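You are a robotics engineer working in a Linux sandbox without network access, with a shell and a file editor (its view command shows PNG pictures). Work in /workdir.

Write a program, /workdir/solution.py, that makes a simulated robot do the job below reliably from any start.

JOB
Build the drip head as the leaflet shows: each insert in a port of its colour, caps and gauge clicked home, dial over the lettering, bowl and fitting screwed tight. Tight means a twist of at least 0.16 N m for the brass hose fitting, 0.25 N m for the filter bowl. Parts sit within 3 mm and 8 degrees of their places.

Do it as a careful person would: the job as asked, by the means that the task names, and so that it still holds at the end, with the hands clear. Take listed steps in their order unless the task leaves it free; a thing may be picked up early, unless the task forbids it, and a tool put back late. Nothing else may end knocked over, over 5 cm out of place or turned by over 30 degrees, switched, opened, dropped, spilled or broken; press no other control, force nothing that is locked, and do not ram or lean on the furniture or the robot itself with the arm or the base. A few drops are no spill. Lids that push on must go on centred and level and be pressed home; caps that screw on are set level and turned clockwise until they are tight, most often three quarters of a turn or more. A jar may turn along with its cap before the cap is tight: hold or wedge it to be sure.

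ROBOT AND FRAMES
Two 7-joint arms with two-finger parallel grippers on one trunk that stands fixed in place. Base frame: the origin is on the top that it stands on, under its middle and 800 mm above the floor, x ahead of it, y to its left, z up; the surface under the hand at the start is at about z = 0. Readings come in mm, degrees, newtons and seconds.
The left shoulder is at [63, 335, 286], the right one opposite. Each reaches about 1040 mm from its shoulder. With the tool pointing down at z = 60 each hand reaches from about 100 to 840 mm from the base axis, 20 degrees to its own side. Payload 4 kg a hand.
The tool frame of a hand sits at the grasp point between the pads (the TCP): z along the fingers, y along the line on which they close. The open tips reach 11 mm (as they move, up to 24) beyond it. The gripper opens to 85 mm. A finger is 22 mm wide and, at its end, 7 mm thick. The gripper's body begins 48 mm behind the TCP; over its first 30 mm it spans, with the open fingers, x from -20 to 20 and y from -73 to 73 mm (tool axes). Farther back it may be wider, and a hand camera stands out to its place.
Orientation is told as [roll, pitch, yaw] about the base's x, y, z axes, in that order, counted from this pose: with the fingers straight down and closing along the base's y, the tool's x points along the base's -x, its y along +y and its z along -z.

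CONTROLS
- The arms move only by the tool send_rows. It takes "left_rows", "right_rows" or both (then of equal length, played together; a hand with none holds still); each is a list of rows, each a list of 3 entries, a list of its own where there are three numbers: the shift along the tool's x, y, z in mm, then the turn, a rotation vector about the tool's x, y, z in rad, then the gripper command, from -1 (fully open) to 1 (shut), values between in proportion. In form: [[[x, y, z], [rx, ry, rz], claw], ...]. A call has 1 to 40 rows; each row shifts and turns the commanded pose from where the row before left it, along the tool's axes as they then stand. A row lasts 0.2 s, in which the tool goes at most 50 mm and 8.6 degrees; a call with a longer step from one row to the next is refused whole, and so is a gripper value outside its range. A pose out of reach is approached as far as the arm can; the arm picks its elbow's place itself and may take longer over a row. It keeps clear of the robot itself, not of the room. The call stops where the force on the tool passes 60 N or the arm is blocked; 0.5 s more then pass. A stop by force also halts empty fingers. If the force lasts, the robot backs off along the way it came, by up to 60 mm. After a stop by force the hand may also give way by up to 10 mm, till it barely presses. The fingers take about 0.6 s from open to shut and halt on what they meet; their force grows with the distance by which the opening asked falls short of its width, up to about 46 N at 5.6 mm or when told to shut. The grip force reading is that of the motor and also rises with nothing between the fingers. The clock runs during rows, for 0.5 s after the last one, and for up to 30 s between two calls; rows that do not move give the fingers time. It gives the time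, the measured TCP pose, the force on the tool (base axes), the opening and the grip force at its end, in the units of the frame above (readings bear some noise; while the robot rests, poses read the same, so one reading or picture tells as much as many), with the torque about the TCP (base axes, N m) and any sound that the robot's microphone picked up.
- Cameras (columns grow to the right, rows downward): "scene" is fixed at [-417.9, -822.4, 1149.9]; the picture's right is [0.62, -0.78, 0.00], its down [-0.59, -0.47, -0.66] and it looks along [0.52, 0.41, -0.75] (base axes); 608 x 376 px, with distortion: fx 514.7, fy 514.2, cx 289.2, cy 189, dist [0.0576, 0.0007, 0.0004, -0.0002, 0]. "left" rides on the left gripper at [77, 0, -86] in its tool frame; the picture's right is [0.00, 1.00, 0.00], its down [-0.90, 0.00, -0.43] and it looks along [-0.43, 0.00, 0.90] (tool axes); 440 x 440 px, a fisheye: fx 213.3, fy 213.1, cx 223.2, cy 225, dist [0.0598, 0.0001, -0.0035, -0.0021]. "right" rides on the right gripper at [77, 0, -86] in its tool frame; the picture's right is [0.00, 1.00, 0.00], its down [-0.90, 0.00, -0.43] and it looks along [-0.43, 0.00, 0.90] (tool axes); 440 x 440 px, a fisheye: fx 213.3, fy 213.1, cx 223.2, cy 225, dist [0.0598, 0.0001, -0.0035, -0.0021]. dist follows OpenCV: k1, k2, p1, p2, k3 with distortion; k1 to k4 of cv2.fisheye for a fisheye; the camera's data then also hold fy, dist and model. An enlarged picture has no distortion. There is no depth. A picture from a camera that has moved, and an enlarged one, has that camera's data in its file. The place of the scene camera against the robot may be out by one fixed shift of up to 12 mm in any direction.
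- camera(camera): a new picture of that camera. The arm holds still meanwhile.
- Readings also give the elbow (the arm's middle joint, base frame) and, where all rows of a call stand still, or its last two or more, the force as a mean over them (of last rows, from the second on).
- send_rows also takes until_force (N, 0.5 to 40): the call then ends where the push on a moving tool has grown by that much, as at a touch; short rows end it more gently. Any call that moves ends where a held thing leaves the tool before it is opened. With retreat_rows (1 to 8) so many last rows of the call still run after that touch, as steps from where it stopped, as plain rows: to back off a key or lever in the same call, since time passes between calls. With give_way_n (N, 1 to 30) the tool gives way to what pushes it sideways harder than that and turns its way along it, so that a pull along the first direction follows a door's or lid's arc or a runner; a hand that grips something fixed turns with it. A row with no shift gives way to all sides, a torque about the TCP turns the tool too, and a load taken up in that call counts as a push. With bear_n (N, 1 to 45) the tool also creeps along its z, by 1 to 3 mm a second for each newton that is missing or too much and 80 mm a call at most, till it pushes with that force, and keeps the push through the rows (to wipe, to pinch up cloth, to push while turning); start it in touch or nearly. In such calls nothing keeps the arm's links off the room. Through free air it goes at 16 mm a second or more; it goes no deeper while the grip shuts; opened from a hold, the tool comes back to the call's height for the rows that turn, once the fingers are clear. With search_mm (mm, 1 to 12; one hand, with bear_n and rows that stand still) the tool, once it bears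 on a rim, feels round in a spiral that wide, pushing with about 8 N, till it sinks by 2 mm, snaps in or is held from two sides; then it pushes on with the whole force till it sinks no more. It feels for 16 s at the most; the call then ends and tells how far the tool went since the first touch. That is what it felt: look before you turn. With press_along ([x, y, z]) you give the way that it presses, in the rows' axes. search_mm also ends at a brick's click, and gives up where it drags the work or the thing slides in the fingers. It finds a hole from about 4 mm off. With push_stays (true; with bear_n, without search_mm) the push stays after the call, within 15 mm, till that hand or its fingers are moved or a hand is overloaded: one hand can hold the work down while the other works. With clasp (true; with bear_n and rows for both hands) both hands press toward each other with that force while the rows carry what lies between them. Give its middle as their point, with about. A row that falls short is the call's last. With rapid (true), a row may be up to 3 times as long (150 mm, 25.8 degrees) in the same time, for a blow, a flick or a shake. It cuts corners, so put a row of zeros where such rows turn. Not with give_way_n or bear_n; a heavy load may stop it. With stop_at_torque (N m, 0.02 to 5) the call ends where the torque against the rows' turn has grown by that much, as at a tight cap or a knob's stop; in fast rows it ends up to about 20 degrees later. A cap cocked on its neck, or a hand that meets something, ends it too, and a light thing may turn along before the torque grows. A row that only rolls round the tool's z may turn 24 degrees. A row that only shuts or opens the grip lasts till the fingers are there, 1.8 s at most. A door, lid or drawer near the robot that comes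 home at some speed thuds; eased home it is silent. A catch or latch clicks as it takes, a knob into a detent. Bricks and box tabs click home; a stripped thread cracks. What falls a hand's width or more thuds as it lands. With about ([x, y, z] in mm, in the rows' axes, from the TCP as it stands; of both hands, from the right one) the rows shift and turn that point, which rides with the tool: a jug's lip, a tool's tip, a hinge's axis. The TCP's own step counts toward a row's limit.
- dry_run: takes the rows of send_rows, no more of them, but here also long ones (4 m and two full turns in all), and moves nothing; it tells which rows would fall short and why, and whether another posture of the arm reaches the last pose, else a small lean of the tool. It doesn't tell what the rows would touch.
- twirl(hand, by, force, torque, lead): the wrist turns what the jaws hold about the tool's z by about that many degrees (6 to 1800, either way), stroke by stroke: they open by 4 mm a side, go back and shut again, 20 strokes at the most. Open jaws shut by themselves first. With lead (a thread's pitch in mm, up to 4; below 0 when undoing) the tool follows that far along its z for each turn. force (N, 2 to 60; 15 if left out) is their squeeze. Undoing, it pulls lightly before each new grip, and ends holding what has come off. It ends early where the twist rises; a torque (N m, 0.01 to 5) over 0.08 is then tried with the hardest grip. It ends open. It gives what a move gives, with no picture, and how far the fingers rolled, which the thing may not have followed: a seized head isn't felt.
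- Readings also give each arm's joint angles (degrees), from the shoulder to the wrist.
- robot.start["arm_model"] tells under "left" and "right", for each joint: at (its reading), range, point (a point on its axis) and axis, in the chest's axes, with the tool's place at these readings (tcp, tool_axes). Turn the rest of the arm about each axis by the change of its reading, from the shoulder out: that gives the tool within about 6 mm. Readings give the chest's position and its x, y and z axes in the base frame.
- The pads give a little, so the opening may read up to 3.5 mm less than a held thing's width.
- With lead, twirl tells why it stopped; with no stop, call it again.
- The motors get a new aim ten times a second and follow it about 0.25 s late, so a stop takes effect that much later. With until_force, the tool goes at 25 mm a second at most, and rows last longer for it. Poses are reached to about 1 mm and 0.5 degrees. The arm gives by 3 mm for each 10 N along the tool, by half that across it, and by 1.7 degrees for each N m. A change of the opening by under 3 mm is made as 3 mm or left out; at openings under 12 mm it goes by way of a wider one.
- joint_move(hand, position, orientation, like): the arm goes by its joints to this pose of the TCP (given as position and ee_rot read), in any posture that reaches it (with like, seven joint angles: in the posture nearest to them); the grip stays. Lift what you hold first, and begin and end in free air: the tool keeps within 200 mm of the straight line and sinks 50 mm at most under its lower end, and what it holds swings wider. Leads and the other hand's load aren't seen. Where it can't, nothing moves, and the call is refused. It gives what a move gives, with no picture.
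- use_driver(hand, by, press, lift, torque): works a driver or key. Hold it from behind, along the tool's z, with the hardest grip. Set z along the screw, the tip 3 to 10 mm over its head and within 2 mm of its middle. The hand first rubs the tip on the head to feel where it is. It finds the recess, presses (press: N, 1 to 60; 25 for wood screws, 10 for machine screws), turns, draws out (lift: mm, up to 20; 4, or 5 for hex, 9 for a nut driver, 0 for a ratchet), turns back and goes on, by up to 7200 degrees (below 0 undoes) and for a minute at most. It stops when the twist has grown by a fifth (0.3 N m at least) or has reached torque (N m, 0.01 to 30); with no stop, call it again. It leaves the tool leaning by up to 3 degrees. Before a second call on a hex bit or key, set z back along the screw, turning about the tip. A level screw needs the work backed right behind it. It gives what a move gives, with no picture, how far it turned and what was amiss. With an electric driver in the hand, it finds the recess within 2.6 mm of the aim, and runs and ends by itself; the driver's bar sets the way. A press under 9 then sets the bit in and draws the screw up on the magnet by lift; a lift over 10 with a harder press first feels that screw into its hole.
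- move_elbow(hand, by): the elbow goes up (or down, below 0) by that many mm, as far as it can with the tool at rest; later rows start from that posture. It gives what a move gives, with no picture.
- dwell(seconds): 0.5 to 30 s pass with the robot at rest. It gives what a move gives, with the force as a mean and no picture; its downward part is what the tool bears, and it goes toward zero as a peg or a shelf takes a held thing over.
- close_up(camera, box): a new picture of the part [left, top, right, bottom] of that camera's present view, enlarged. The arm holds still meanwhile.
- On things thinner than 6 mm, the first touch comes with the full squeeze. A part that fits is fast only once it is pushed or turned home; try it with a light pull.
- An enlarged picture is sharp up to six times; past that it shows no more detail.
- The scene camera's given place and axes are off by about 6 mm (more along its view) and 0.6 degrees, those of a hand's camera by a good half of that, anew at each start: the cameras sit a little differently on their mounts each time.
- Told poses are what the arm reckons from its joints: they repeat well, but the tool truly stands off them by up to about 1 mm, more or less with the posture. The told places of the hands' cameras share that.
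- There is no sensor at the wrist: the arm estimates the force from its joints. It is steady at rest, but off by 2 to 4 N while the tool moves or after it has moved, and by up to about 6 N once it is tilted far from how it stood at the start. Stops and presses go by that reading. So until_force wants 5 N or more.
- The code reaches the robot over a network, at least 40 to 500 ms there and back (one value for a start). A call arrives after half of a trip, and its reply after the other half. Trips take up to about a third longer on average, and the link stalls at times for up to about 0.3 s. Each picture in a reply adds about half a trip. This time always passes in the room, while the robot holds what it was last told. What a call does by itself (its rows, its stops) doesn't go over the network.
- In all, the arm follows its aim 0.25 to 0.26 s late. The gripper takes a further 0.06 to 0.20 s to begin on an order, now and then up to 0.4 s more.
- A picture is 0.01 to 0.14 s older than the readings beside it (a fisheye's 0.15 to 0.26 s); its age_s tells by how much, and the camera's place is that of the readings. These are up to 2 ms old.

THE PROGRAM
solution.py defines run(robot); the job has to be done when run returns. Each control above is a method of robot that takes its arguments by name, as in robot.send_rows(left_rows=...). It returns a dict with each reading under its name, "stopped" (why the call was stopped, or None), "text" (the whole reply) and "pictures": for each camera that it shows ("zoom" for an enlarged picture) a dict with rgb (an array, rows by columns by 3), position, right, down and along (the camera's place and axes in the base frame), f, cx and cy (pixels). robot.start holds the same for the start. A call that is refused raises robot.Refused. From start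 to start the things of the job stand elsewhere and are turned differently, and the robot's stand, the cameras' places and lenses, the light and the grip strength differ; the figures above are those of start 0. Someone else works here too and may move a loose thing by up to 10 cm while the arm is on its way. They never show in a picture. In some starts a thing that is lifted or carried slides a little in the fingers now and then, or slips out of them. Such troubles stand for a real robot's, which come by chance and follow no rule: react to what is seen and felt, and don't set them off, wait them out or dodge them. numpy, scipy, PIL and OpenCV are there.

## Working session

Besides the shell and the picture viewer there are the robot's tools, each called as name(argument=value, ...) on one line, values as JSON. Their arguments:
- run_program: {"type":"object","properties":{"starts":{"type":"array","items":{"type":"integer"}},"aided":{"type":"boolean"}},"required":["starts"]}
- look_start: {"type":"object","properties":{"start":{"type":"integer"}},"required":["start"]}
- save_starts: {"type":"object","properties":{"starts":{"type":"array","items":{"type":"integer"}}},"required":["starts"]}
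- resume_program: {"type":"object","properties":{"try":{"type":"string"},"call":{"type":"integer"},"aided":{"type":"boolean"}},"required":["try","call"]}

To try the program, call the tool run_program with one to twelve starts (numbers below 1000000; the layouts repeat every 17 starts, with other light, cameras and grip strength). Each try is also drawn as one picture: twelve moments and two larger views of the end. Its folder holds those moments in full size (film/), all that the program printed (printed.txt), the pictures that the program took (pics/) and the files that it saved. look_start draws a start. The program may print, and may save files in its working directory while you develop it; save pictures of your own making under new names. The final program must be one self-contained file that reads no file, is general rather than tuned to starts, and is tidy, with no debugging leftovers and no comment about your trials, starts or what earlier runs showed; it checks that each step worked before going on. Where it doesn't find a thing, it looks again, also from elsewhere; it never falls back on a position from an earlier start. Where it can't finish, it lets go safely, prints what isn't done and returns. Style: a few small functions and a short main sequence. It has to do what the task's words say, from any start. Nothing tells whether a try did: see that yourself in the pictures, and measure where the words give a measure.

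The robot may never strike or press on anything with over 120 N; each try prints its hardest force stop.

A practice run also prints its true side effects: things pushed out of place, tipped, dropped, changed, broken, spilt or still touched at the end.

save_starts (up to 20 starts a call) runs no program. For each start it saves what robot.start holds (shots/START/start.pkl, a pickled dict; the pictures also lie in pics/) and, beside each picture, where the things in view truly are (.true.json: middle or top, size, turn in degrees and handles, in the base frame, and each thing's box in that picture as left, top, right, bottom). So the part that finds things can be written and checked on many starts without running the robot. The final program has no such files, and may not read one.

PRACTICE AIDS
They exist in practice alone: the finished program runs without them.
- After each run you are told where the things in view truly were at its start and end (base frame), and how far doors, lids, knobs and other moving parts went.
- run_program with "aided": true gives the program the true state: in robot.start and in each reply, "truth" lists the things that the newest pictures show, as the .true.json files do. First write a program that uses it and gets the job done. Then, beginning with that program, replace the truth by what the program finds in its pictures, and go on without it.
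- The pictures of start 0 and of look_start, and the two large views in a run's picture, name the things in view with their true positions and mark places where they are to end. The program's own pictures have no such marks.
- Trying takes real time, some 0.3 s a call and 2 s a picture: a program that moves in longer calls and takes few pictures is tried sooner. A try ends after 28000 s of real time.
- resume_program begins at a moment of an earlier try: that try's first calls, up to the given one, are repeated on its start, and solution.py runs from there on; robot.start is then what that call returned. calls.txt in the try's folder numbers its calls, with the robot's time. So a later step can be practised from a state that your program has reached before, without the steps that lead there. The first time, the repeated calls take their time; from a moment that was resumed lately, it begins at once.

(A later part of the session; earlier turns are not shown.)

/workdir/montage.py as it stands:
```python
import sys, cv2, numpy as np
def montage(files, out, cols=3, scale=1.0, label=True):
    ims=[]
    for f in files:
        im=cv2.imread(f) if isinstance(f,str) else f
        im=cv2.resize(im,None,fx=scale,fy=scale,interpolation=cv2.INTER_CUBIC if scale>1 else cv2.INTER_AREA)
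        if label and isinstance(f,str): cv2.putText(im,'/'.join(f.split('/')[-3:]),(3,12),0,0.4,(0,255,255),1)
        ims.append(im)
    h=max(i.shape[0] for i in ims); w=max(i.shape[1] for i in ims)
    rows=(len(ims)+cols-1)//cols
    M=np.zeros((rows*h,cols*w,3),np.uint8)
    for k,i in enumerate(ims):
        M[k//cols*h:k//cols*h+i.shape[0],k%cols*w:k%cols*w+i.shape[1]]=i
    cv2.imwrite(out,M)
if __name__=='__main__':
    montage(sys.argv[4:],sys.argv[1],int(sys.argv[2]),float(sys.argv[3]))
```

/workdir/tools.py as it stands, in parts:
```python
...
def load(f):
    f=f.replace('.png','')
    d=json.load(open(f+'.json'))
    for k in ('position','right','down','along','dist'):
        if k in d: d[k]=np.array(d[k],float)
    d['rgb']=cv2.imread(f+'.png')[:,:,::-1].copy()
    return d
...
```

View /workdir/v/a.png

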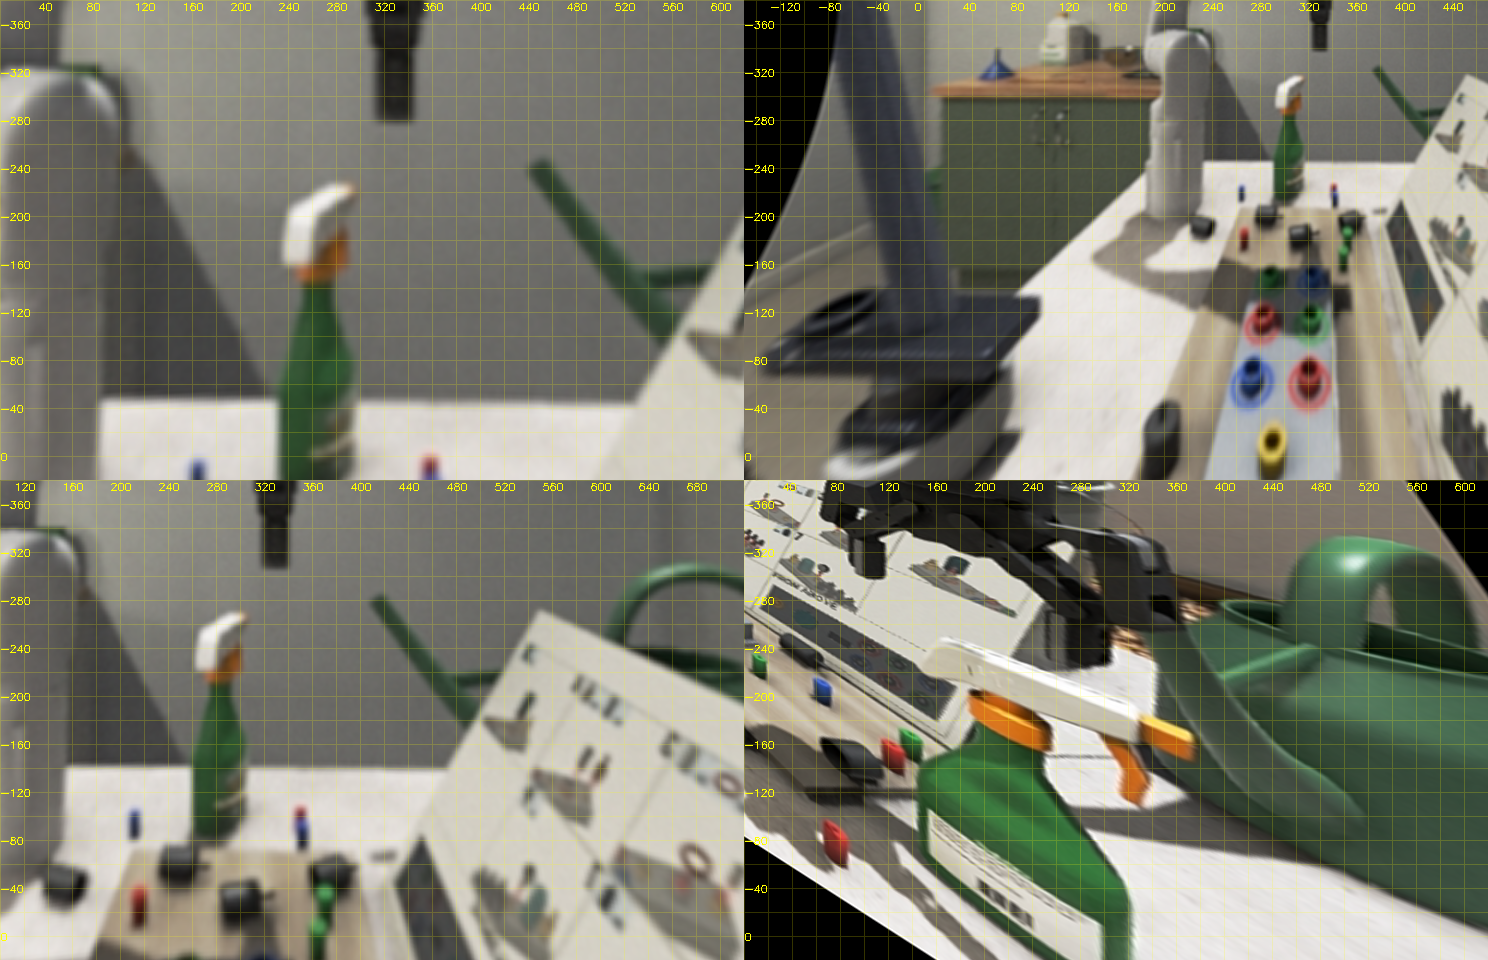

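View /workdir/v/b.png

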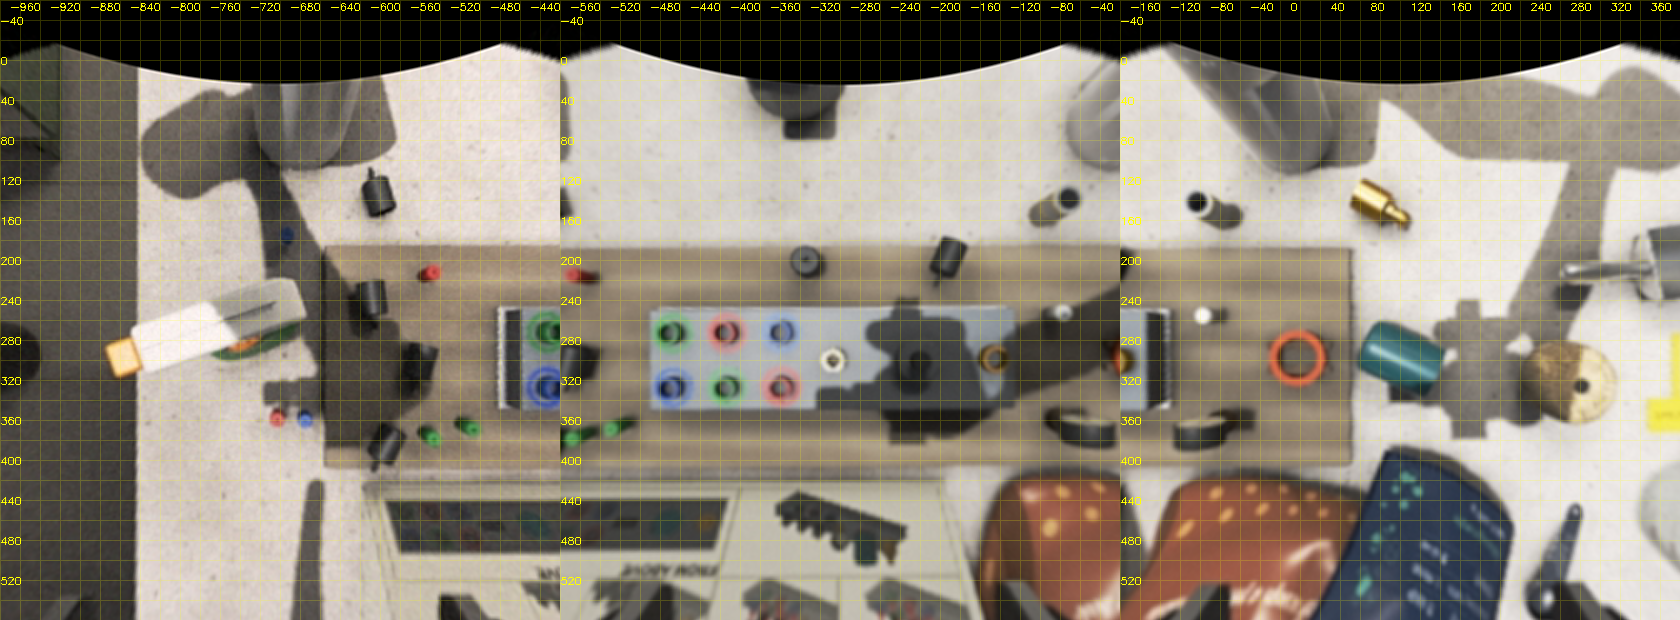

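```bash
cd /workdir; mkdir -p src
cat > src/10_base.py <<'E'
"""Builds the drip head of the leaflet with two arms and their hand cameras.

Lengths are in mm and angles in degrees. A pose is a 4x4 matrix in the base frame. A part's
own frame has its origin in the middle of its foot and z along its axis.
"""
import itertools

import cv2
import numpy as np
from scipy import ndimage
from scipy.spatial.transform import Rotation

X, Y, Z = np.eye(3)


class Trouble(Exception):
    """A step did not work out."""


# ---------------------------------------------------------------- geometry

def unit(v):
    return v / np.maximum(np.linalg.norm(v, axis=-1, keepdims=True), 1e-9)


def pose(place=(0, 0, 0), axes=np.eye(3)):
    T = np.eye(4)
    T[:3, :3], T[:3, 3] = axes, place
    return T


def turn(axis, degrees=1.0):
    return pose(axes=Rotation.from_rotvec(np.multiply(axis, degrees), degrees=True).as_matrix())


def rotvec(T):
    return Rotation.from_matrix(T[:3, :3]).as_rotvec(degrees=True)


def raised(T, height):
    return pose(height * Z) @ T


def carry(T, points):
    """Points moved by one pose, or by each of a stack of poses."""
    return np.asarray(points, float) @ np.swapaxes(T[..., :3, :3], -1, -2) + T[..., None, :3, 3]


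def angle(a, b):
    return np.degrees(np.arccos(np.clip(np.sum(unit(a) * unit(b), axis=-1), -1, 1)))


def swing(a, b):
    """The shortest turn that takes direction a to direction b."""
    return turn(unit(np.cross(a, b)), angle(a, b))


def rod(start, end, radius):
    """A solid cylinder: its pose, half length and radius."""
    start, end = np.array(start, float), np.array(end, float)
    way = end - start
    return (pose((start + end) / 2) @ swing(Z, way if way[2] >= 0 else -way),
            np.array([radius, np.linalg.norm(way) / 2]))


def box(low, high):
    """A solid box: its pose and half sizes."""
    return pose(np.add(low, high) / 2), np.subtract(high, low) / 2


def placed(T, solids):
    return [(T @ frame, half) for frame, half in solids]


def distance(points, solids):
    """The signed distance from each point to the nearest of the solids."""
    nearest = np.full(points.shape[:-1], 1e3)
    for frame, half in solids:
        local = (points - frame[:3, 3]) @ frame[:3, :3]
        if len(half) == 2:
            local = np.stack([np.hypot(local[..., 0], local[..., 1]), local[..., 2]], -1)
        over = np.abs(local) - half
        gap = np.linalg.norm(np.maximum(over, 0), axis=-1) + np.minimum(over.max(-1), 0)
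        nearest = np.minimum(nearest, gap)
    return nearest


E
cat > src/30_arm.py <<'E'
# ---------------------------------------------------------------- the robot

DOWN = turn(Y, 180)
SHOULDERS = {"left": np.array([60., 330., 286.]), "right": np.array([60., -330., 286.])}
UPPER_ARM, FOREARM, WRIST_TO_TCP = 421, 314, 310
FULL_OPENING, PAD_HALF_WIDTH = 85.0, 11.0
TRUNK = [rod((0, 0, 0), (0, 0, 100), 52), box((-85, -35, 85), (70, 35, 115)),
         rod((-10, 0, 100), (-190, 0, 800), 32)]
TRUNK += [rod(s * (1, 1, 0), s + (0, 0, 50), 49) for s in SHOULDERS.values()]
TRUNK += [rod(s - (0, 0, 60), s + (0, 0, 50), 66) for s in SHOULDERS.values()]


def tip_reach(opening):
    """How far the finger tips stand out beyond the TCP."""
    return np.sqrt(57.15 ** 2 - (opening / 2 - 5.5) ** 2) - 33.15


def lattice(xs, ys, zs):
    return np.array(list(itertools.product(xs, ys, zs)), float)


def finger_points(opening):
    """Points on the two fingers, in the tool's frame."""
    inner, tip = opening / 2, tip_reach(opening)
    one = np.vstack([lattice((-11, 0, 11), (inner, inner + 7), tip - np.array([0, 9, 18, 28, 37])),
                     lattice((-8, 8), [inner + 13], tip - np.array([7, 17, 27, 37]))])
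    return np.vstack([one, one * (1, -1, 1)])


def body_points(opening):
    """Points on the rest of the hand, its camera and the wrist, in the tool's frame."""
    inner, tip = opening / 2, tip_reach(opening)
    knuckle, hinge = np.array([inner + 32, tip - 45]), np.array([62 + inner / 4, tip - 95])
    link = [(x, side * y, z) for y, z in np.linspace(knuckle, hinge, 5)
            for x in (-17, 0, 17) for side in (-1, 1)]
    ring = np.radians(np.arange(0, 360, 30))
    wrist = [(r * np.cos(a), r * np.sin(a), -z) for a in ring
             for r, z in ((38, 100), (38, 130), (39, 165), (39, 200), (42, 240), (55, 280), (58, 325))]
    return np.vstack([link, wrist,
                      lattice((-14, 14), (-inner - 16, -inner, inner, inner + 16), [tip - 42]),
                      lattice((-20, 20), (-28, -10, 10, 28), (-48, -65, -82)),
                      lattice([63], (-13, 0, 13), [-93]), lattice([85], (-13, 0, 13), [-83]),
                      lattice([98], (-13, 0, 13), [-106]),
                      lattice((-54, -32), (-16, 0, 16), (-83, -119)),
                      lattice((50, 77), (-45, -22, 0, 22, 45), (-130, -168))])


def strain(side, tools):
    """For each tool pose, how near the arm comes to its limits: 0 at ease, 1 at a limit."""
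    shoulder, along = SHOULDERS[side], tools[..., :3, 2]
    wrist = tools[..., :3, 3] - WRIST_TO_TCP * along
    span = np.linalg.norm(wrist - shoulder, axis=-1, keepdims=True)
    out = (wrist - shoulder) / span
    middle = (span ** 2 + UPPER_ARM ** 2 - FOREARM ** 2) / (2 * span)
    rise = np.sqrt(np.maximum(UPPER_ARM ** 2 - middle ** 2, 0))
    elbow = shoulder + middle * out + rise * unit(Z - out * out[..., 2:])
    behind = (shoulder[0] - wrist[..., 0]) / 60 - 0.5
    return np.max([(300 - span[..., 0]) / 50, (span[..., 0] - 660) / 66, behind,
                   (angle(wrist - elbow, along) - 85) / 27, 0 * behind], axis=0)


def tilt_and_yaw(tool):
    tilt = swing(-Z, tool[:3, 2])
    return rotvec(tilt), rotvec(tilt.T @ pose(axes=tool[:3, :3]) @ DOWN)[2]


def tool_pose(place, yaw=0.0, tilt=(0, 0, 0)):
    return pose(place) @ turn(tilt) @ turn(Z, yaw) @ DOWN


class Hand:
    """One arm: its commanded pose, its last readings and its camera's correction."""

    def __init__(self, robot, side):
        self.robot, self.side = robot, side
        self.asked = FULL_OPENING
        self.mount = np.eye(4)
        self.load = np.zeros((0, 3))
        self.aim = np.eye(4)
        self.note(robot.start)

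    def note(self, reply, touching=False):
        """Takes in a reply; the aim follows the arm where the two have parted."""
        self.reply = reply
        angles = Rotation.from_euler("xyz", self.read("ee_rot"), degrees=True)
        self.pose = pose(self.read("position"), angles.as_matrix()) @ DOWN
        off = np.linalg.inv(self.aim) @ self.pose
        parted = np.linalg.norm(off[:3, 3]) > 2.0 or np.linalg.norm(rotvec(off)) > 1.2
        if reply["stopped"] or (parted and not touching):
            self.aim = self.pose
        return reply

    def read(self, name):
        return np.array(self.reply[f"{self.side}_{name}"], float)

    def rows(self, path, step, step_turn=8.0):
        rows, now = [], self.aim
        for goal in path:
            leg = np.linalg.inv(now) @ goal
            spin = rotvec(leg)
            count = int(max(np.linalg.norm(leg[:3, 3]) / step, np.linalg.norm(spin) / step_turn)) + 1
            for k in range(count):
                shift = turn(spin, k / count)[:3, :3].T @ leg[:3, 3] / count
                rows.append([shift.tolist(), np.radians(spin / count).tolist(),
                             1 - 2 * self.asked / FULL_OPENING])
            now = goal
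        return rows

    def send(self, path, step=40.0, touching=False, **options):
        """Moves through the poses; tells why the move stopped early, if it did."""
        rows, self.aim = self.rows(path, step), path[-1]
        for first in range(0, len(rows), 40):
            reply = self.robot.send_rows(**{f"{self.side}_rows": rows[first:first + 40]}, **options)
            if reply["stopped"]:
                break
        return self.note(reply, touching)["stopped"]

    def move(self, *path, step=40.0):
        """Moves through free air."""
        stopped = self.send(path, step)
        if stopped:
            raise Trouble(f"the {self.side} arm was stopped: {stopped}")

    def grip(self, opening):
        self.asked = float(np.clip(opening, 0, FULL_OPENING))
        self.send([self.aim], touching=True)
        return self.read("opening")

    def reaches(self, path):
        rows = self.rows(path, 4000, 170)
        return "fall short" not in self.robot.dry_run(**{f"{self.side}_rows": rows})["text"]

    def solids(self):
        """The arm as an obstacle to the other one."""
        tip, elbow = self.pose[:3, 3], self.read("elbow")
        wrist = tip - WRIST_TO_TCP * self.pose[:3, 2]
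        return [rod(SHOULDERS[self.side], elbow, 55), rod(elbow, wrist, 55), rod(wrist, tip, 90)]

    def crossings(self, goal, height):
        """Ways to the goal at a height, round the shoulder; the least wound one first."""
        shoulder = SHOULDERS[self.side]
        ends = np.array([self.aim[:3, 3], goal[:3, 3]]) - shoulder
        radius, bearing = np.hypot(*ends.T[:2]), np.degrees(np.arctan2(ends[:, 1], ends[:, 0]))
        (tilt0, yaw0), (tilt1, yaw1) = tilt_and_yaw(self.aim), tilt_and_yaw(goal)
        sense = 1 if self.side == "left" else -1
        wound = sense * self.read("joint angles")[[4, 6]].sum() + bearing[1] - bearing[0]
        spin = (yaw1 - yaw0 + 180) % 360 - 180
        for spin in sorted((spin, spin - 360 * np.sign(spin)), key=lambda s: abs(wound - s)):
            path = []
            for t in np.linspace(0, 1, 9):
                place = (1 - t) * ends[0] + t * ends[1]
                place[:2] *= max(1, min(*radius, 260) / np.hypot(*place[:2]))
                place += shoulder
                place[2] = height
                path.append(tool_pose(place, yaw0 + t * spin, (1 - t) * tilt0 + t * tilt1))
            yield path + [goal]

    def clear_of(self, path, solids):
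        stops = [self.aim] + path
        tools = np.array([pose((1 - t) * a[:3, 3] + t * b[:3, 3], b[:3, :3])
                          for a, b in zip(stops, path) for t in (0.25, 0.5, 0.75, 1)])
        points = np.vstack([finger_points(self.asked)[::4], body_points(self.asked), self.load])
        gaps = distance(carry(tools, points), solids).min(-1)
        return gaps[:4].min() > 0 and gaps[-4:].min() > 0 and gaps[4:-4].min() > 12

    def travel(self, goal, solids, then=()):
        """Goes over the obstacles to a pose from which the poses `then` can be reached."""
        lowest = max(self.aim[2, 3], goal[2, 3])
        for height in sorted({max(lowest, h) for h in (0, 190, 260, 340)}):
            for path in self.crossings(goal, height):
                if self.clear_of(path, solids) and self.reaches(path + list(then)):
                    self.move(*path)
                    return True
        return False


E
cat > build.sh <<'E'
#!/bin/bash
# usage: build.sh main.py  (concatenates the numbered sources and the given main)
cd /workdir; cat src/[1-8]*.py "$@" > solution.py; python3 -m py_compile solution.py
E
chmod +x build.sh; mkdir -p exp; cat > exp/geo.py <<'E'
def proj(pic,P):
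    d=np.asarray(P,float)-pic['position']
    x,y,z=d@pic['right'],d@pic['down'],d@pic['along']
    r=np.hypot(x,y); th=np.arctan2(r,z); k=pic['dist']
    td=th*(1+k[0]*th**2+k[1]*th**4+k[2]*th**6+k[3]*th**8)/max(r,1e-9)
    return np.array([pic['cx']+pic['f']*x*td,pic['cy']+pic['fy']*y*td])
def run(robot):
    H={s:Hand(robot,s) for s in ('left','right')}
    sy=[t['centre'][1] for t in robot.start['truth'] if 'seal' in t['name']][0]
    solids=TRUNK+[box((430,-2000,0),(900,2000,300)),box((0,-2000,-100),(900,2000,60)),rod((265,sy-725,0),(265,sy-725,220),60)]
    for h in H.values():
        h.move(tool_pose([min(h.aim[0,3],380),h.aim[1,3],340]))
    def park(h): print('park',h.travel(tool_pose([220,620 if h.side=='left' else -620,340],0),solids))
    park(H['right'])
    import json
    log=[]
    def views(h,targets,centre,specs):
        for yaw,tilt,dist in specs:
            T=tool_pose([0,0,0],yaw)@turn(Y,tilt)
            cam=carry(T,[[77,0,-86]])[0]; look=T[:3,:3]@unit(np.array([-0.3,0,0.95]))
            T[:3,3]=np.array(centre)-dist*look-cam
            ok=strain(h.side,T)<1 and h.travel(T,solids)
            print(h.side,yaw,tilt,T[:3,3].round(),strain(h.side,T).round(2),ok,h.read('joint angles'))
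            if not ok: continue
            pic=robot.camera(camera=h.side)['pictures'][h.side]
            for name,P,size in targets:
                u=proj(pic,P); half=max(37,213*size/np.linalg.norm(P-pic['position']))
                b=[int(x) for x in (u[0]-half,u[1]-half,u[0]+half,u[1]+half)]
                if min(b)<0 or max(b)>440: continue
                robot.close_up(camera=h.side,box=b); log.append((name,h.side))
    L,R=H['left'],H['right']
    specs=[(0,0,230),(90,0,230),(180,0,230),(-90,0,230),(0,20,260),(180,-35,260),(90,-30,240),(-90,-30,240)]
    views(L,[('inlet',[298,sy-160,55],30),('boss',[298,sy-230,55],35),('sock',[298,sy-305,55],30),('seal',[298,sy,24],40),('gauge',[375,sy-75,50],50)],[298,sy-140,40],specs)
    T={t['name']:t['centre'] for t in robot.start['truth']}
    views(L,[('fit',T['brass hose fitting'],40),('screen',T['filter screen'],40),('strainer',T['inlet strainer'],25),('bowl',[300,sy+95,25],55)],[220,sy,20],specs)
    park(L)
    views(R,[('ports',[298,sy-410,55],85),('port',[325,sy-410,55],30),('sock',[298,sy-305,55],30),('capup',[205,15,37],35),('caplie',[207,151,27],35),('ins',[364,-170,27],25)],[280,sy-380,40],specs)
    json.dump(log,open('log.json','w'))
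E
./build.sh exp/geo.py
```

```text
(no output)
```

run_program(starts=[7], aided=true)

```text
start 7: the program ran to its end; ended at 137 s after 137 calls; force stops 0; side effects: none; picture: runs/007_start7/film.png
truly, at the start (base frame, mm): red flow insert middle [358.0, -353.0, 14.0], turned -83.0 degrees; green flow insert middle [373.0, -207.0, 27.0], turned -169.0 degrees; blue flow insert middle [178.0, -344.0, 14.0], turned -147.0 degrees; blue flow insert middle [359.0, -326.0, 14.0], turned -95.0 degrees; red flow insert middle [217.0, -207.0, 27.0], turned -48.0 degrees; green flow insert middle [364.0, -170.0, 27.0], turned 37.0 degrees; inlet strainer middle [256.0, 259.0, 27.0], turned 33.0 degrees; orange seal middle [298.0, 345.0, 24.0], turned -90.0 degrees; filter screen middle [151.0, 259.0, 25.0], turned -36.0 degrees; barbed cap middle [205.0, 15.0, 37.0], turned -90.0 degrees; barbed cap middle [207.0, 151.0, 27.0], turned -24.0 degrees; barbed cap middle [308.0, -217.0, 27.0], turned -12.0 degrees; barbed cap middle [248.0, -261.0, 27.0], turned 11.0 degrees; barbed cap middle [130.0, -254.0, 14.0], turned -163.0 degrees; barbed cap middle [387.0, -251.0, 27.0], turned -23.0 degrees; brass hose fitting middle [147.0, 430.0, 17.0], turned 150.0 degrees
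truly, at the end (base frame, mm): red flow insert middle [358.0, -353.0, 14.0], turned -83.0 degrees; green flow insert middle [373.0, -207.0, 27.0], turned -169.0 degrees; blue flow insert middle [178.0, -344.0, 14.0], turned -147.0 degrees; blue flow insert middle [359.0, -326.0, 14.0], turned -95.0 degrees; red flow insert middle [217.0, -207.0, 27.0], turned -48.0 degrees; green flow insert middle [364.0, -170.0, 27.0], turned 37.0 degrees; inlet strainer middle [256.0, 259.0, 27.0], turned 33.0 degrees; orange seal middle [298.0, 345.0, 24.0], turned -90.0 degrees; filter screen middle [151.0, 259.0, 25.0], turned -36.0 degrees; barbed cap middle [205.0, 15.0, 37.0], turned -90.0 degrees; barbed cap middle [207.0, 151.0, 27.0], turned -24.0 degrees; barbed cap middle [308.0, -217.0, 27.0], turned -12.0 degrees; barbed cap middle [248.0, -261.0, 27.0], turned 11.0 degrees; barbed cap middle [130.0, -254.0, 14.0], turned -163.0 degrees; barbed cap middle [387.0, -251.0, 27.0], turned -23.0 degrees; brass hose fitting middle [147.0, 430.0, 17.0], turned 150.0 degrees
park True
left 0 0 [306. 205. 173.] -0.0 True [ -5.9   9.9 -36.9 126.5   8.3  46.  143.6]
left 90 0 [298. 213. 173.] -0.0 True [  4.1   7.  -23.7 128.4   3.7  45.3  60. ]
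left 180 0 [290. 205. 173.] -0.0 True [ 14.7   6.  -14.6 129.1   1.9  45.2 -30.4]
left -90 0 [298. 197. 173.] -0.0 True [  24.2    7.    -5.4  127.8    1.    45.5 -120.1]
left 0 20 [352. 205. 193.] -0.0 False [  24.2    7.    -5.4  127.8    1.    45.5 -120.1]
left 180 -35 [392. 205. 172.] 0.13 False [  24.2    7.    -5.4  127.8    1.    45.5 -120.1]
left 90 -30 [298. 138. 166.] -0.0 True [ 28.3  34.7 -40.1 106.   32.5  79.6   6.1]
left -90 -30 [298. 272. 166.] 0.06 True [-24.4  11.8  -2.  135.4 -36.   51.2 -40.1]
left 0 0 [228. 345. 153.] 1.11 False [-24.4  11.8  -2.  135.4 -36.   51.2 -40.1]
left 90 0 [220. 353. 153.] 1.2 False [-24.4  11.8  -2.  135.4 -36.   51.2 -40.1]
left 180 0 [212. 345. 153.] 1.32 False [-24.4  11.8  -2.  135.4 -36.   51.2 -40.1]
left -90 0 [220. 337. 153.] 1.22 False [-24.4  11.8  -2.  135.4 -36.   51.2 -40.1]
left 0 20 [274. 345. 173.] -0.0 True [   4.1   14.5    8.3  122.6   -0.6   63.1 -175.4]
left 180 -35 [314. 345. 152.] -0.0 False [   4.1   14.5    8.3  122.6   -0.6   63.1 -175.4]
left 90 -30 [220. 278. 146.] 0.17 True [ 18.9  21.  -41.4 135.2  31.8  61.5   4.7]
left -90 -30 [220. 412. 146.] -0.0 True [-56.7  17.9  -0.6 132.1 -19.2  57.  -19.4]
park True
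right 0 0 [288. -35. 173.] -0.0 True [ -88.9  -28.1 -121.3  110.4  -28.5   57.4  160.5]
right 90 0 [280. -27. 173.] -0.0 True [-78.4 -64.6 -74.  109.9 -60.6  95.  -76.9]
right 180 0 [272. -35. 173.] -0.0 True [ -89.5  -25.  -126.3  111.9  -24.7   55.4  -24.9]
right -90 0 [280. -43. 173.] -0.0 True [-105.6  -19.5 -147.5  112.8  -13.1   51.2   55. ]
right 0 20 [334. -35. 193.] -0.0 True [-129.1  -32.2 -155.    90.7  -22.7   79.2  160.7]
right 180 -35 [374. -35. 172.] 0.23 False [-129.1  -32.2 -155.    90.7  -22.7   79.2  160.7]
right 90 -30 [ 280. -102.  166.] 0.5 True [-108.3  -21.5 -107.1  137.6  -64.1   59.3  -43.3]
right -90 -30 [280.  32. 166.] 0.11 True [ -97.7  -47.3 -145.7   75.4   -6.5   87.9   39.7]
```

```bash
cd /workdir; python3 - <<'E'
import glob,json
from montage import montage
log=json.load(open('runs/007_start7/log.json'))
fs=sorted(glob.glob('runs/007_start7/pics/*zoom.png'))
print(len(log),len(fs))
by={}
for (n,s),f in zip(log,fs): by.setdefault(n,[]).append(f)
json.dump({n:[(f,s) for (m,s),f in zip(log,fs) if m==n] for n in by},open('geo_files.json','w'))
print({k:len(v) for k,v in by.items()})
pick=[by['inlet'][4],by['boss'][4],by['sock'][5],by['seal'][4],by['gauge'][0],by['gauge'][4],by['fit'][0],by['fit'][-1],by['screen'][0],by['strainer'][1],by['bowl'][-1],by['port'][-1],by['capup'][-2],by['caplie'][-1],by['ins'][-1]]
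montage(pick,'v/a.png',5,0.8)
E
```

```text
80 80
{'inlet': 6, 'boss': 6, 'sock': 11, 'seal': 6, 'gauge': 6, 'fit': 3, 'screen': 3, 'strainer': 3, 'bowl': 3, 'ports': 7, 'port': 7, 'capup': 7, 'caplie': 5, 'ins': 7}
```

View /workdir/v/a.png

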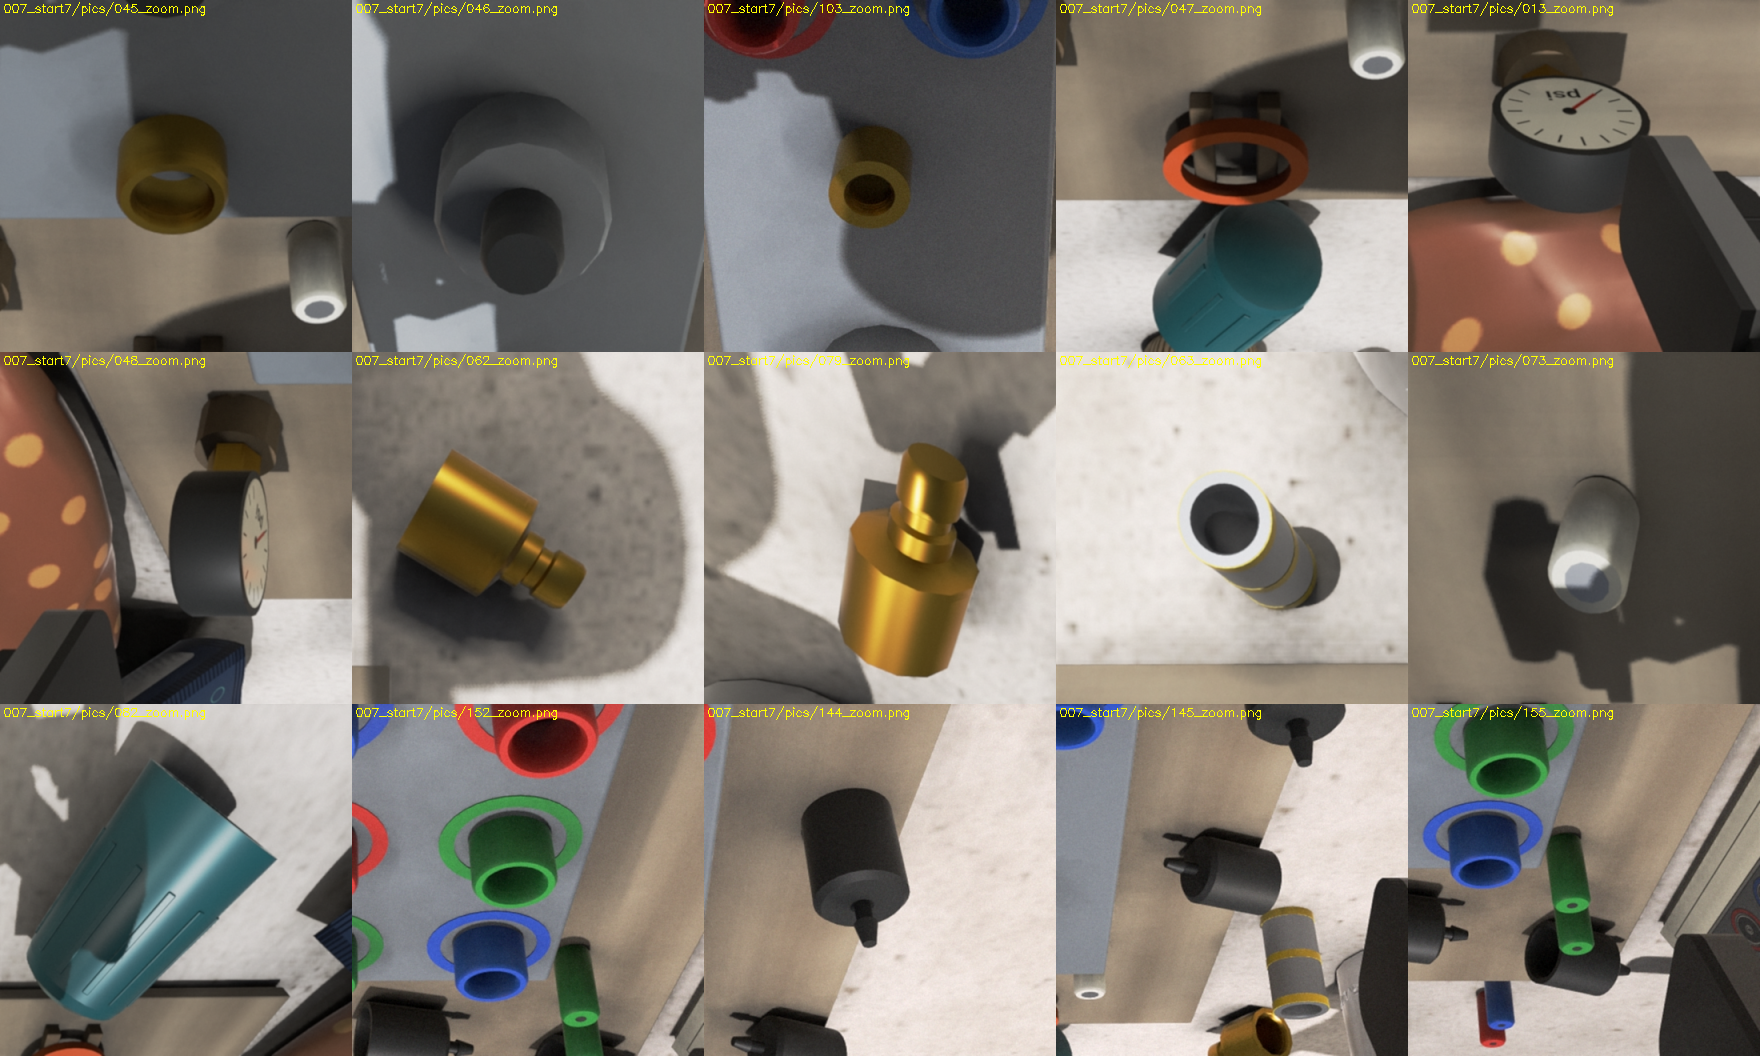

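```bash
cd /workdir; ls . src exp runs; python3 -c "
import json;d=json.load(open('geo_files.json'))
for k,v in d.items(): print(k,[(f.split('/')[-1][:3],s[0]) for f,s in v])"
```

```text
.:
__pycache__
build.sh
exp
geo_files.json
lib0.py
montage.py
pics
runs
shots
solution.py
src
start0
tools.py
v

exp:
geo.py

runs:
002_start7
003_start7
004_start7
005_start7
006_start0
006_start1
006_start2
006_start3
006_start4
006_start5
006_start6
006_start7
006_start8
007_start7

src:
10_base.py
30_arm.py
inlet [('009', 'l'), ('018', 'l'), ('027', 'l'), ('036', 'l'), ('045', 'l'), ('053', 'l')]
boss [('010', 'l'), ('019', 'l'), ('028', 'l'), ('037', 'l'), ('046', 'l'), ('054', 'l')]
sock [('011', 'l'), ('029', 'l'), ('038', 'l'), ('055', 'l'), ('092', 'r'), ('103', 'r'), ('113', 'r'), ('123', 'r'), ('132', 'r'), ('143', 'r'), ('153', 'r')]
seal [('012', 'l'), ('021', 'l'), ('030', 'l'), ('039', 'l'), ('047', 'l'), ('056', 'l')]
gauge [('013', 'l'), ('022', 'l'), ('031', 'l'), ('040', 'l'), ('048', 'l'), ('057', 'l')]
fit [('062', 'l'), ('071', 'l'), ('079', 'l')]
screen [('063', 'l'), ('072', 'l'), ('080', 'l')]
strainer [('064', 'l'), ('073', 'l'), ('081', 'l')]
bowl [('065', 'l'), ('074', 'l'), ('082', 'l')]
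ports [('090', 'r'), ('101', 'r'), ('111', 'r'), ('121', 'r'), ('130', 'r'), ('141', 'r'), ('151', 'r')]
port [('091', 'r'), ('102', 'r'), ('112', 'r'), ('122', 'r'), ('131', 'r'), ('142', 'r'), ('152', 'r')]
capup [('093', 'r'), ('104', 'r'), ('114', 'r'), ('124', 'r'), ('133', 'r'), ('144', 'r'), ('154', 'r')]
caplie [('094', 'r'), ('105', 'r'), ('115', 'r'), ('134', 'r'), ('145', 'r')]
ins [('095', 'r'), ('106', 'r'), ('116', 'r'), ('125', 'r'), ('135', 'r'), ('146', 'r'), ('155', 'r')]
```

```bash
cd /workdir; cat > src/20_outline.py <<'E'
# ---------------------------------------------------------------- shapes and their outlines

class Shape:
    """A thing made of turned pieces, each a pose, a profile of (radius, z) and further rings."""

    def __init__(self, *pieces):
        self.pieces = pieces
        self.solids = [(frame @ pose((z0 + z1) / 2 * Z), np.array([min(r0, r1), (z1 - z0) / 2]))
                       for frame, profile, _ in pieces
                       for (r0, z0), (r1, z1) in zip(profile, profile[1:]) if z1 > z0]

    def contour(self, eye, spacing):
        """Points on all rings and side lines, their tangents and the way out of the shape."""
        found = []
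        for frame, profile, rings in self.pieces:
            ex, ey, ez = carry(np.linalg.inv(frame), [eye])[0]
            rows = []
            for r, z in list(profile) + list(rings):
                a = np.linspace(0, 2 * np.pi, max(int(2 * np.pi * r / spacing), 6), endpoint=False)
                out = np.stack([np.cos(a), np.sin(a), 0 * a], -1)
                rows.append([r * out + z * Z, np.cross(Z, out)])
            for (r0, z0), (r1, z1) in zip(profile, profile[1:]):
                lean = (r0 + (r1 - r0) / max(z1 - z0, 1e-6) * (ez - z0)) / max(np.hypot(ex, ey), 1e-6)
                t = np.linspace(0.1, 0.9, int((z1 - z0) / spacing) + 2)[:, None]
                for side in (-1, 1) if z1 - z0 > 4 else ():
                    a = np.arctan2(ey, ex) + side * np.arccos(np.clip(lean, -1, 1))
                    out = np.array([np.cos(a), np.sin(a), 0])
                    start, end = r0 * out + z0 * Z, r1 * out + z1 * Z
                    rows.append([start + t * (end - start), unit(end - start) + 0 * t])
            points, tangents = np.concatenate(rows, axis=1)
            found.append([carry(frame, points), tangents @ frame[:3, :3].T])
        return np.concatenate(found, axis=1)

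    def outline(self, eye, spacing, screens=()):
        """The part of the contour that an eye sees; all in the shape's own frame."""
        points, tangents = self.contour(eye, spacing)
        keep = ~hidden(points, eye, self.solids + list(screens))
        return points[keep], tangents[keep]


def hidden(points, eye, solids):
    steps = np.array([1, 2, 4, 7, 10, 14, 19, 25, 32, 40, 50, 62])[:, None, None]
    return distance(points + steps * unit(eye - points), solids).min(0) < -0.2


def turned(profile, rings=(), frame=np.eye(4)):
    return frame, profile, rings


E
cat > geofit.py <<'E'
import json,sys
import numpy as np, cv2
from tools import load
exec(open('src/10_base.py').read()); exec(open('src/20_outline.py').read())
def nudge(x): return pose(x[:3])@turn(x[3:6])
class V:
    def __init__(s,f,side):
        p=load(f); s.name=f; s.side=side; s.rgb=p['rgb']; s.f=p['f']; s.c=np.array([p['cx'],p['cy']])
        A=np.stack([p['right'],p['down'],p['along']],1); u,_,vt=np.linalg.svd(A)
        s.cam=pose(p['position'],u@vt)
        s.img=cv2.GaussianBlur(np.sqrt(s.rgb.astype(np.float32)+4),(0,0),1.0)
    def pix(s,P): return s.c+s.f*P[:,:2]/P[:,2:]
def search(v,u,n,R):
    o=np.arange(-R-1,R+1.01,0.5)
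    q=(u[:,None]+o[None,:,None]*n[:,None]).astype(np.float32)
    I=cv2.remap(v.img,q[...,0],q[...,1],cv2.INTER_CUBIC,borderMode=cv2.BORDER_REPLICATE)
    g=np.linalg.norm(I[:,2:]-I[:,:-2],axis=-1); o=o[1:-1]
    peak=np.zeros_like(g); peak[:,1:-1]=np.where((g[:,1:-1]>=g[:,2:])&(g[:,1:-1]>=g[:,:-2]),g[:,1:-1],0)
    k=np.clip((np.sqrt(peak)*np.exp(-0.5*(o/(0.7*R))**2)).argmax(1),1,len(o)-2); i=np.arange(len(k))
    a,b,c=g[i,k-1],g[i,k],g[i,k+1]
    return o[k]+0.25*np.clip((c-a)/np.maximum(2*b-a-c,1e-6),-1,1),peak[i,k]
def fit(model,x0,sig,radii=(6,4,3,2,1.2,0.8,0.6,0.6),verbose=True):
    """model(x)-> list of (view, shape, T_part_in_cam); radii in mm"""
    names=list(x0); x=np.array([x0[k] for k in names],float); xp=x.copy(); s=np.array([sig.get(k,2.0) for k in names])
    def pts(x,masks=None,cnt=None):
        out=[]
        for j,(v,sh,T) in enumerate(model(dict(zip(names,x)))):
            eye=np.linalg.inv(T)[:3,3]
            P,Tn=sh.contour(eye,2.0) if masks is None else sh.contour(eye,2.0)
            out.append((v,sh,eye,P,v.pix(carry(T,P)),v.pix(carry(T,P+0.1*Tn))))
        return out
    for R in radii:
        base=pts(x); obs=[]
        for v,sh,eye,P,u,u2 in base:
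            m=~hidden(P,eye,sh.solids)&(u>3).all(1)&(u<436).all(1)
            t=unit(u2-u); n=np.stack([-t[:,1],t[:,0]],1); ppm=v.f/np.linalg.norm(eye-P.mean(0))
            if m.sum()==0: obs.append((m,n[m],np.zeros(0),np.zeros(0),ppm)); continue
            d,g=search(v,u[m],n[m],max(R*ppm,2))
            obs.append((m,n[m],d/ppm,np.clip((g-0.05)/0.2,0,1),ppm))
        J=[]
        for i in range(len(x)):
            for h in (1e-3,-1e-3):
                x2=x.copy(); x2[i]+=h; b2=pts(x2)
                if all(len(a[4])==len(b[4]) for a,b in zip(base,b2)): break
            J.append(np.concatenate([((b[4]-a[4])[o[0]]*o[1]).sum(1)/h/o[4] for a,b,o in zip(base,b2,obs)]))
        J=np.array(J).T; d=np.concatenate([o[2] for o in obs]); w0=np.concatenate([o[3] for o in obs])
        dx=np.zeros(len(x))
        for it in range(8):
            w=w0/(1+((d-J@dx)/(0.3*R))**2)/0.5**2
            dx=np.linalg.solve(J.T@(J*w[:,None])+np.diag(1/s**2),J.T@(w*d)+(xp-x)/s**2)
        x=x+dx
    res=d-J@dx
    if verbose: print('med res',np.median(np.abs(res[w0>.5])).round(3),{k:round(float(a),2) for k,a in zip(names,x)})
    return dict(zip(names,x))
def draw(items):
    ims={}
    for v,sh,T in items:
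        im=ims.setdefault(v.name,(255*(v.rgb[:,:,::-1]/255.)**0.75).astype(np.uint8).copy())
        P,_=sh.outline(np.linalg.inv(T)[:3,3],1.5)
        for u in v.pix(carry(T,P)): cv2.circle(im,(int(u[0]*16),int(u[1]*16)),10,(255,0,255),-1,cv2.LINE_AA,4)
    return list(ims.values())
G=json.load(open('geo_files.json'))
def views(*names): return [V(f,s) for n in names for f,s in G[n]]
E
cat > g1.py <<'E'
from geofit import *
from montage import montage
import pickle
vs=views('ports','port')
def mount(x,s): return nudge(np.array([x[s+str(i)] for i in range(6)]))
def ports(x):
    return Shape(*[turned([(x['pr'],x['top']),(x['pr'],x['ph'])],[(x['pi'],x['ph']),(x['r1'],x['top']),(x['r2'],x['top'])],pose([sx*x['dx'],j*x['dy'],0])) for sx in (-1,1) for j in (-1,0,1)])
def model(x):
    sh=ports(x); T=pose([x['x'],x['y'],0])@turn(Z,x['yaw'])
    return [(v,sh,np.linalg.inv(v.cam@mount(x,v.side[0]))@T) for v in vs]
x0=dict(x=298,y=345-400,yaw=0,dx=24,dy=48,pr=10.5,pi=8,top=48,ph=62,r1=14,r2=18,**{'r'+str(i):0 for i in range(6)})
x0['ra']=x0['r1']
def ports(x):
    return Shape(*[turned([(x['pr'],x['top']),(x['pr'],x['ph'])],[(x['pi'],x['ph']),(x['ra'],x['top']),(x['rb'],x['top'])],pose([sx*x['dx'],j*x['dy'],0])) for sx in (-1,1) for j in (-1,0,1)])
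x0.update(ra=14,rb=18)
sig={'r0':3,'r1':3,'r2':3,'r3':.4,'r4':.4,'r5':.4,'pr':.05,'pi':.05,'ra':.05,'rb':.05}
x=fit(model,x0,sig,radii=(6,5,4,3,3))
sig.update(pr=1,pi=1,ra=1,rb=1)
x=fit(model,x,sig,radii=(2,2,1.5,1,.7,.6))
pickle.dump(x,open('g1.pkl','wb'))
ims=draw(model(x)); montage(ims[:4]+ims[-4:],'v/a.png',4,1)
E
time python3 g1.py
```

```text
Traceback (most recent call last):
  File "/workdir/g1.py", line 11, in <module>
    x0=dict(x=298,y=345-400,yaw=0,dx=24,dy=48,pr=10.5,pi=8,top=48,ph=62,r1=14,r2=18,**{'r'+str(i):0 for i in range(6)})
TypeError: dict() got multiple values for keyword argument 'r1'

real	0m0.543s
user	0m0.545s
sys	0m0.110s
```

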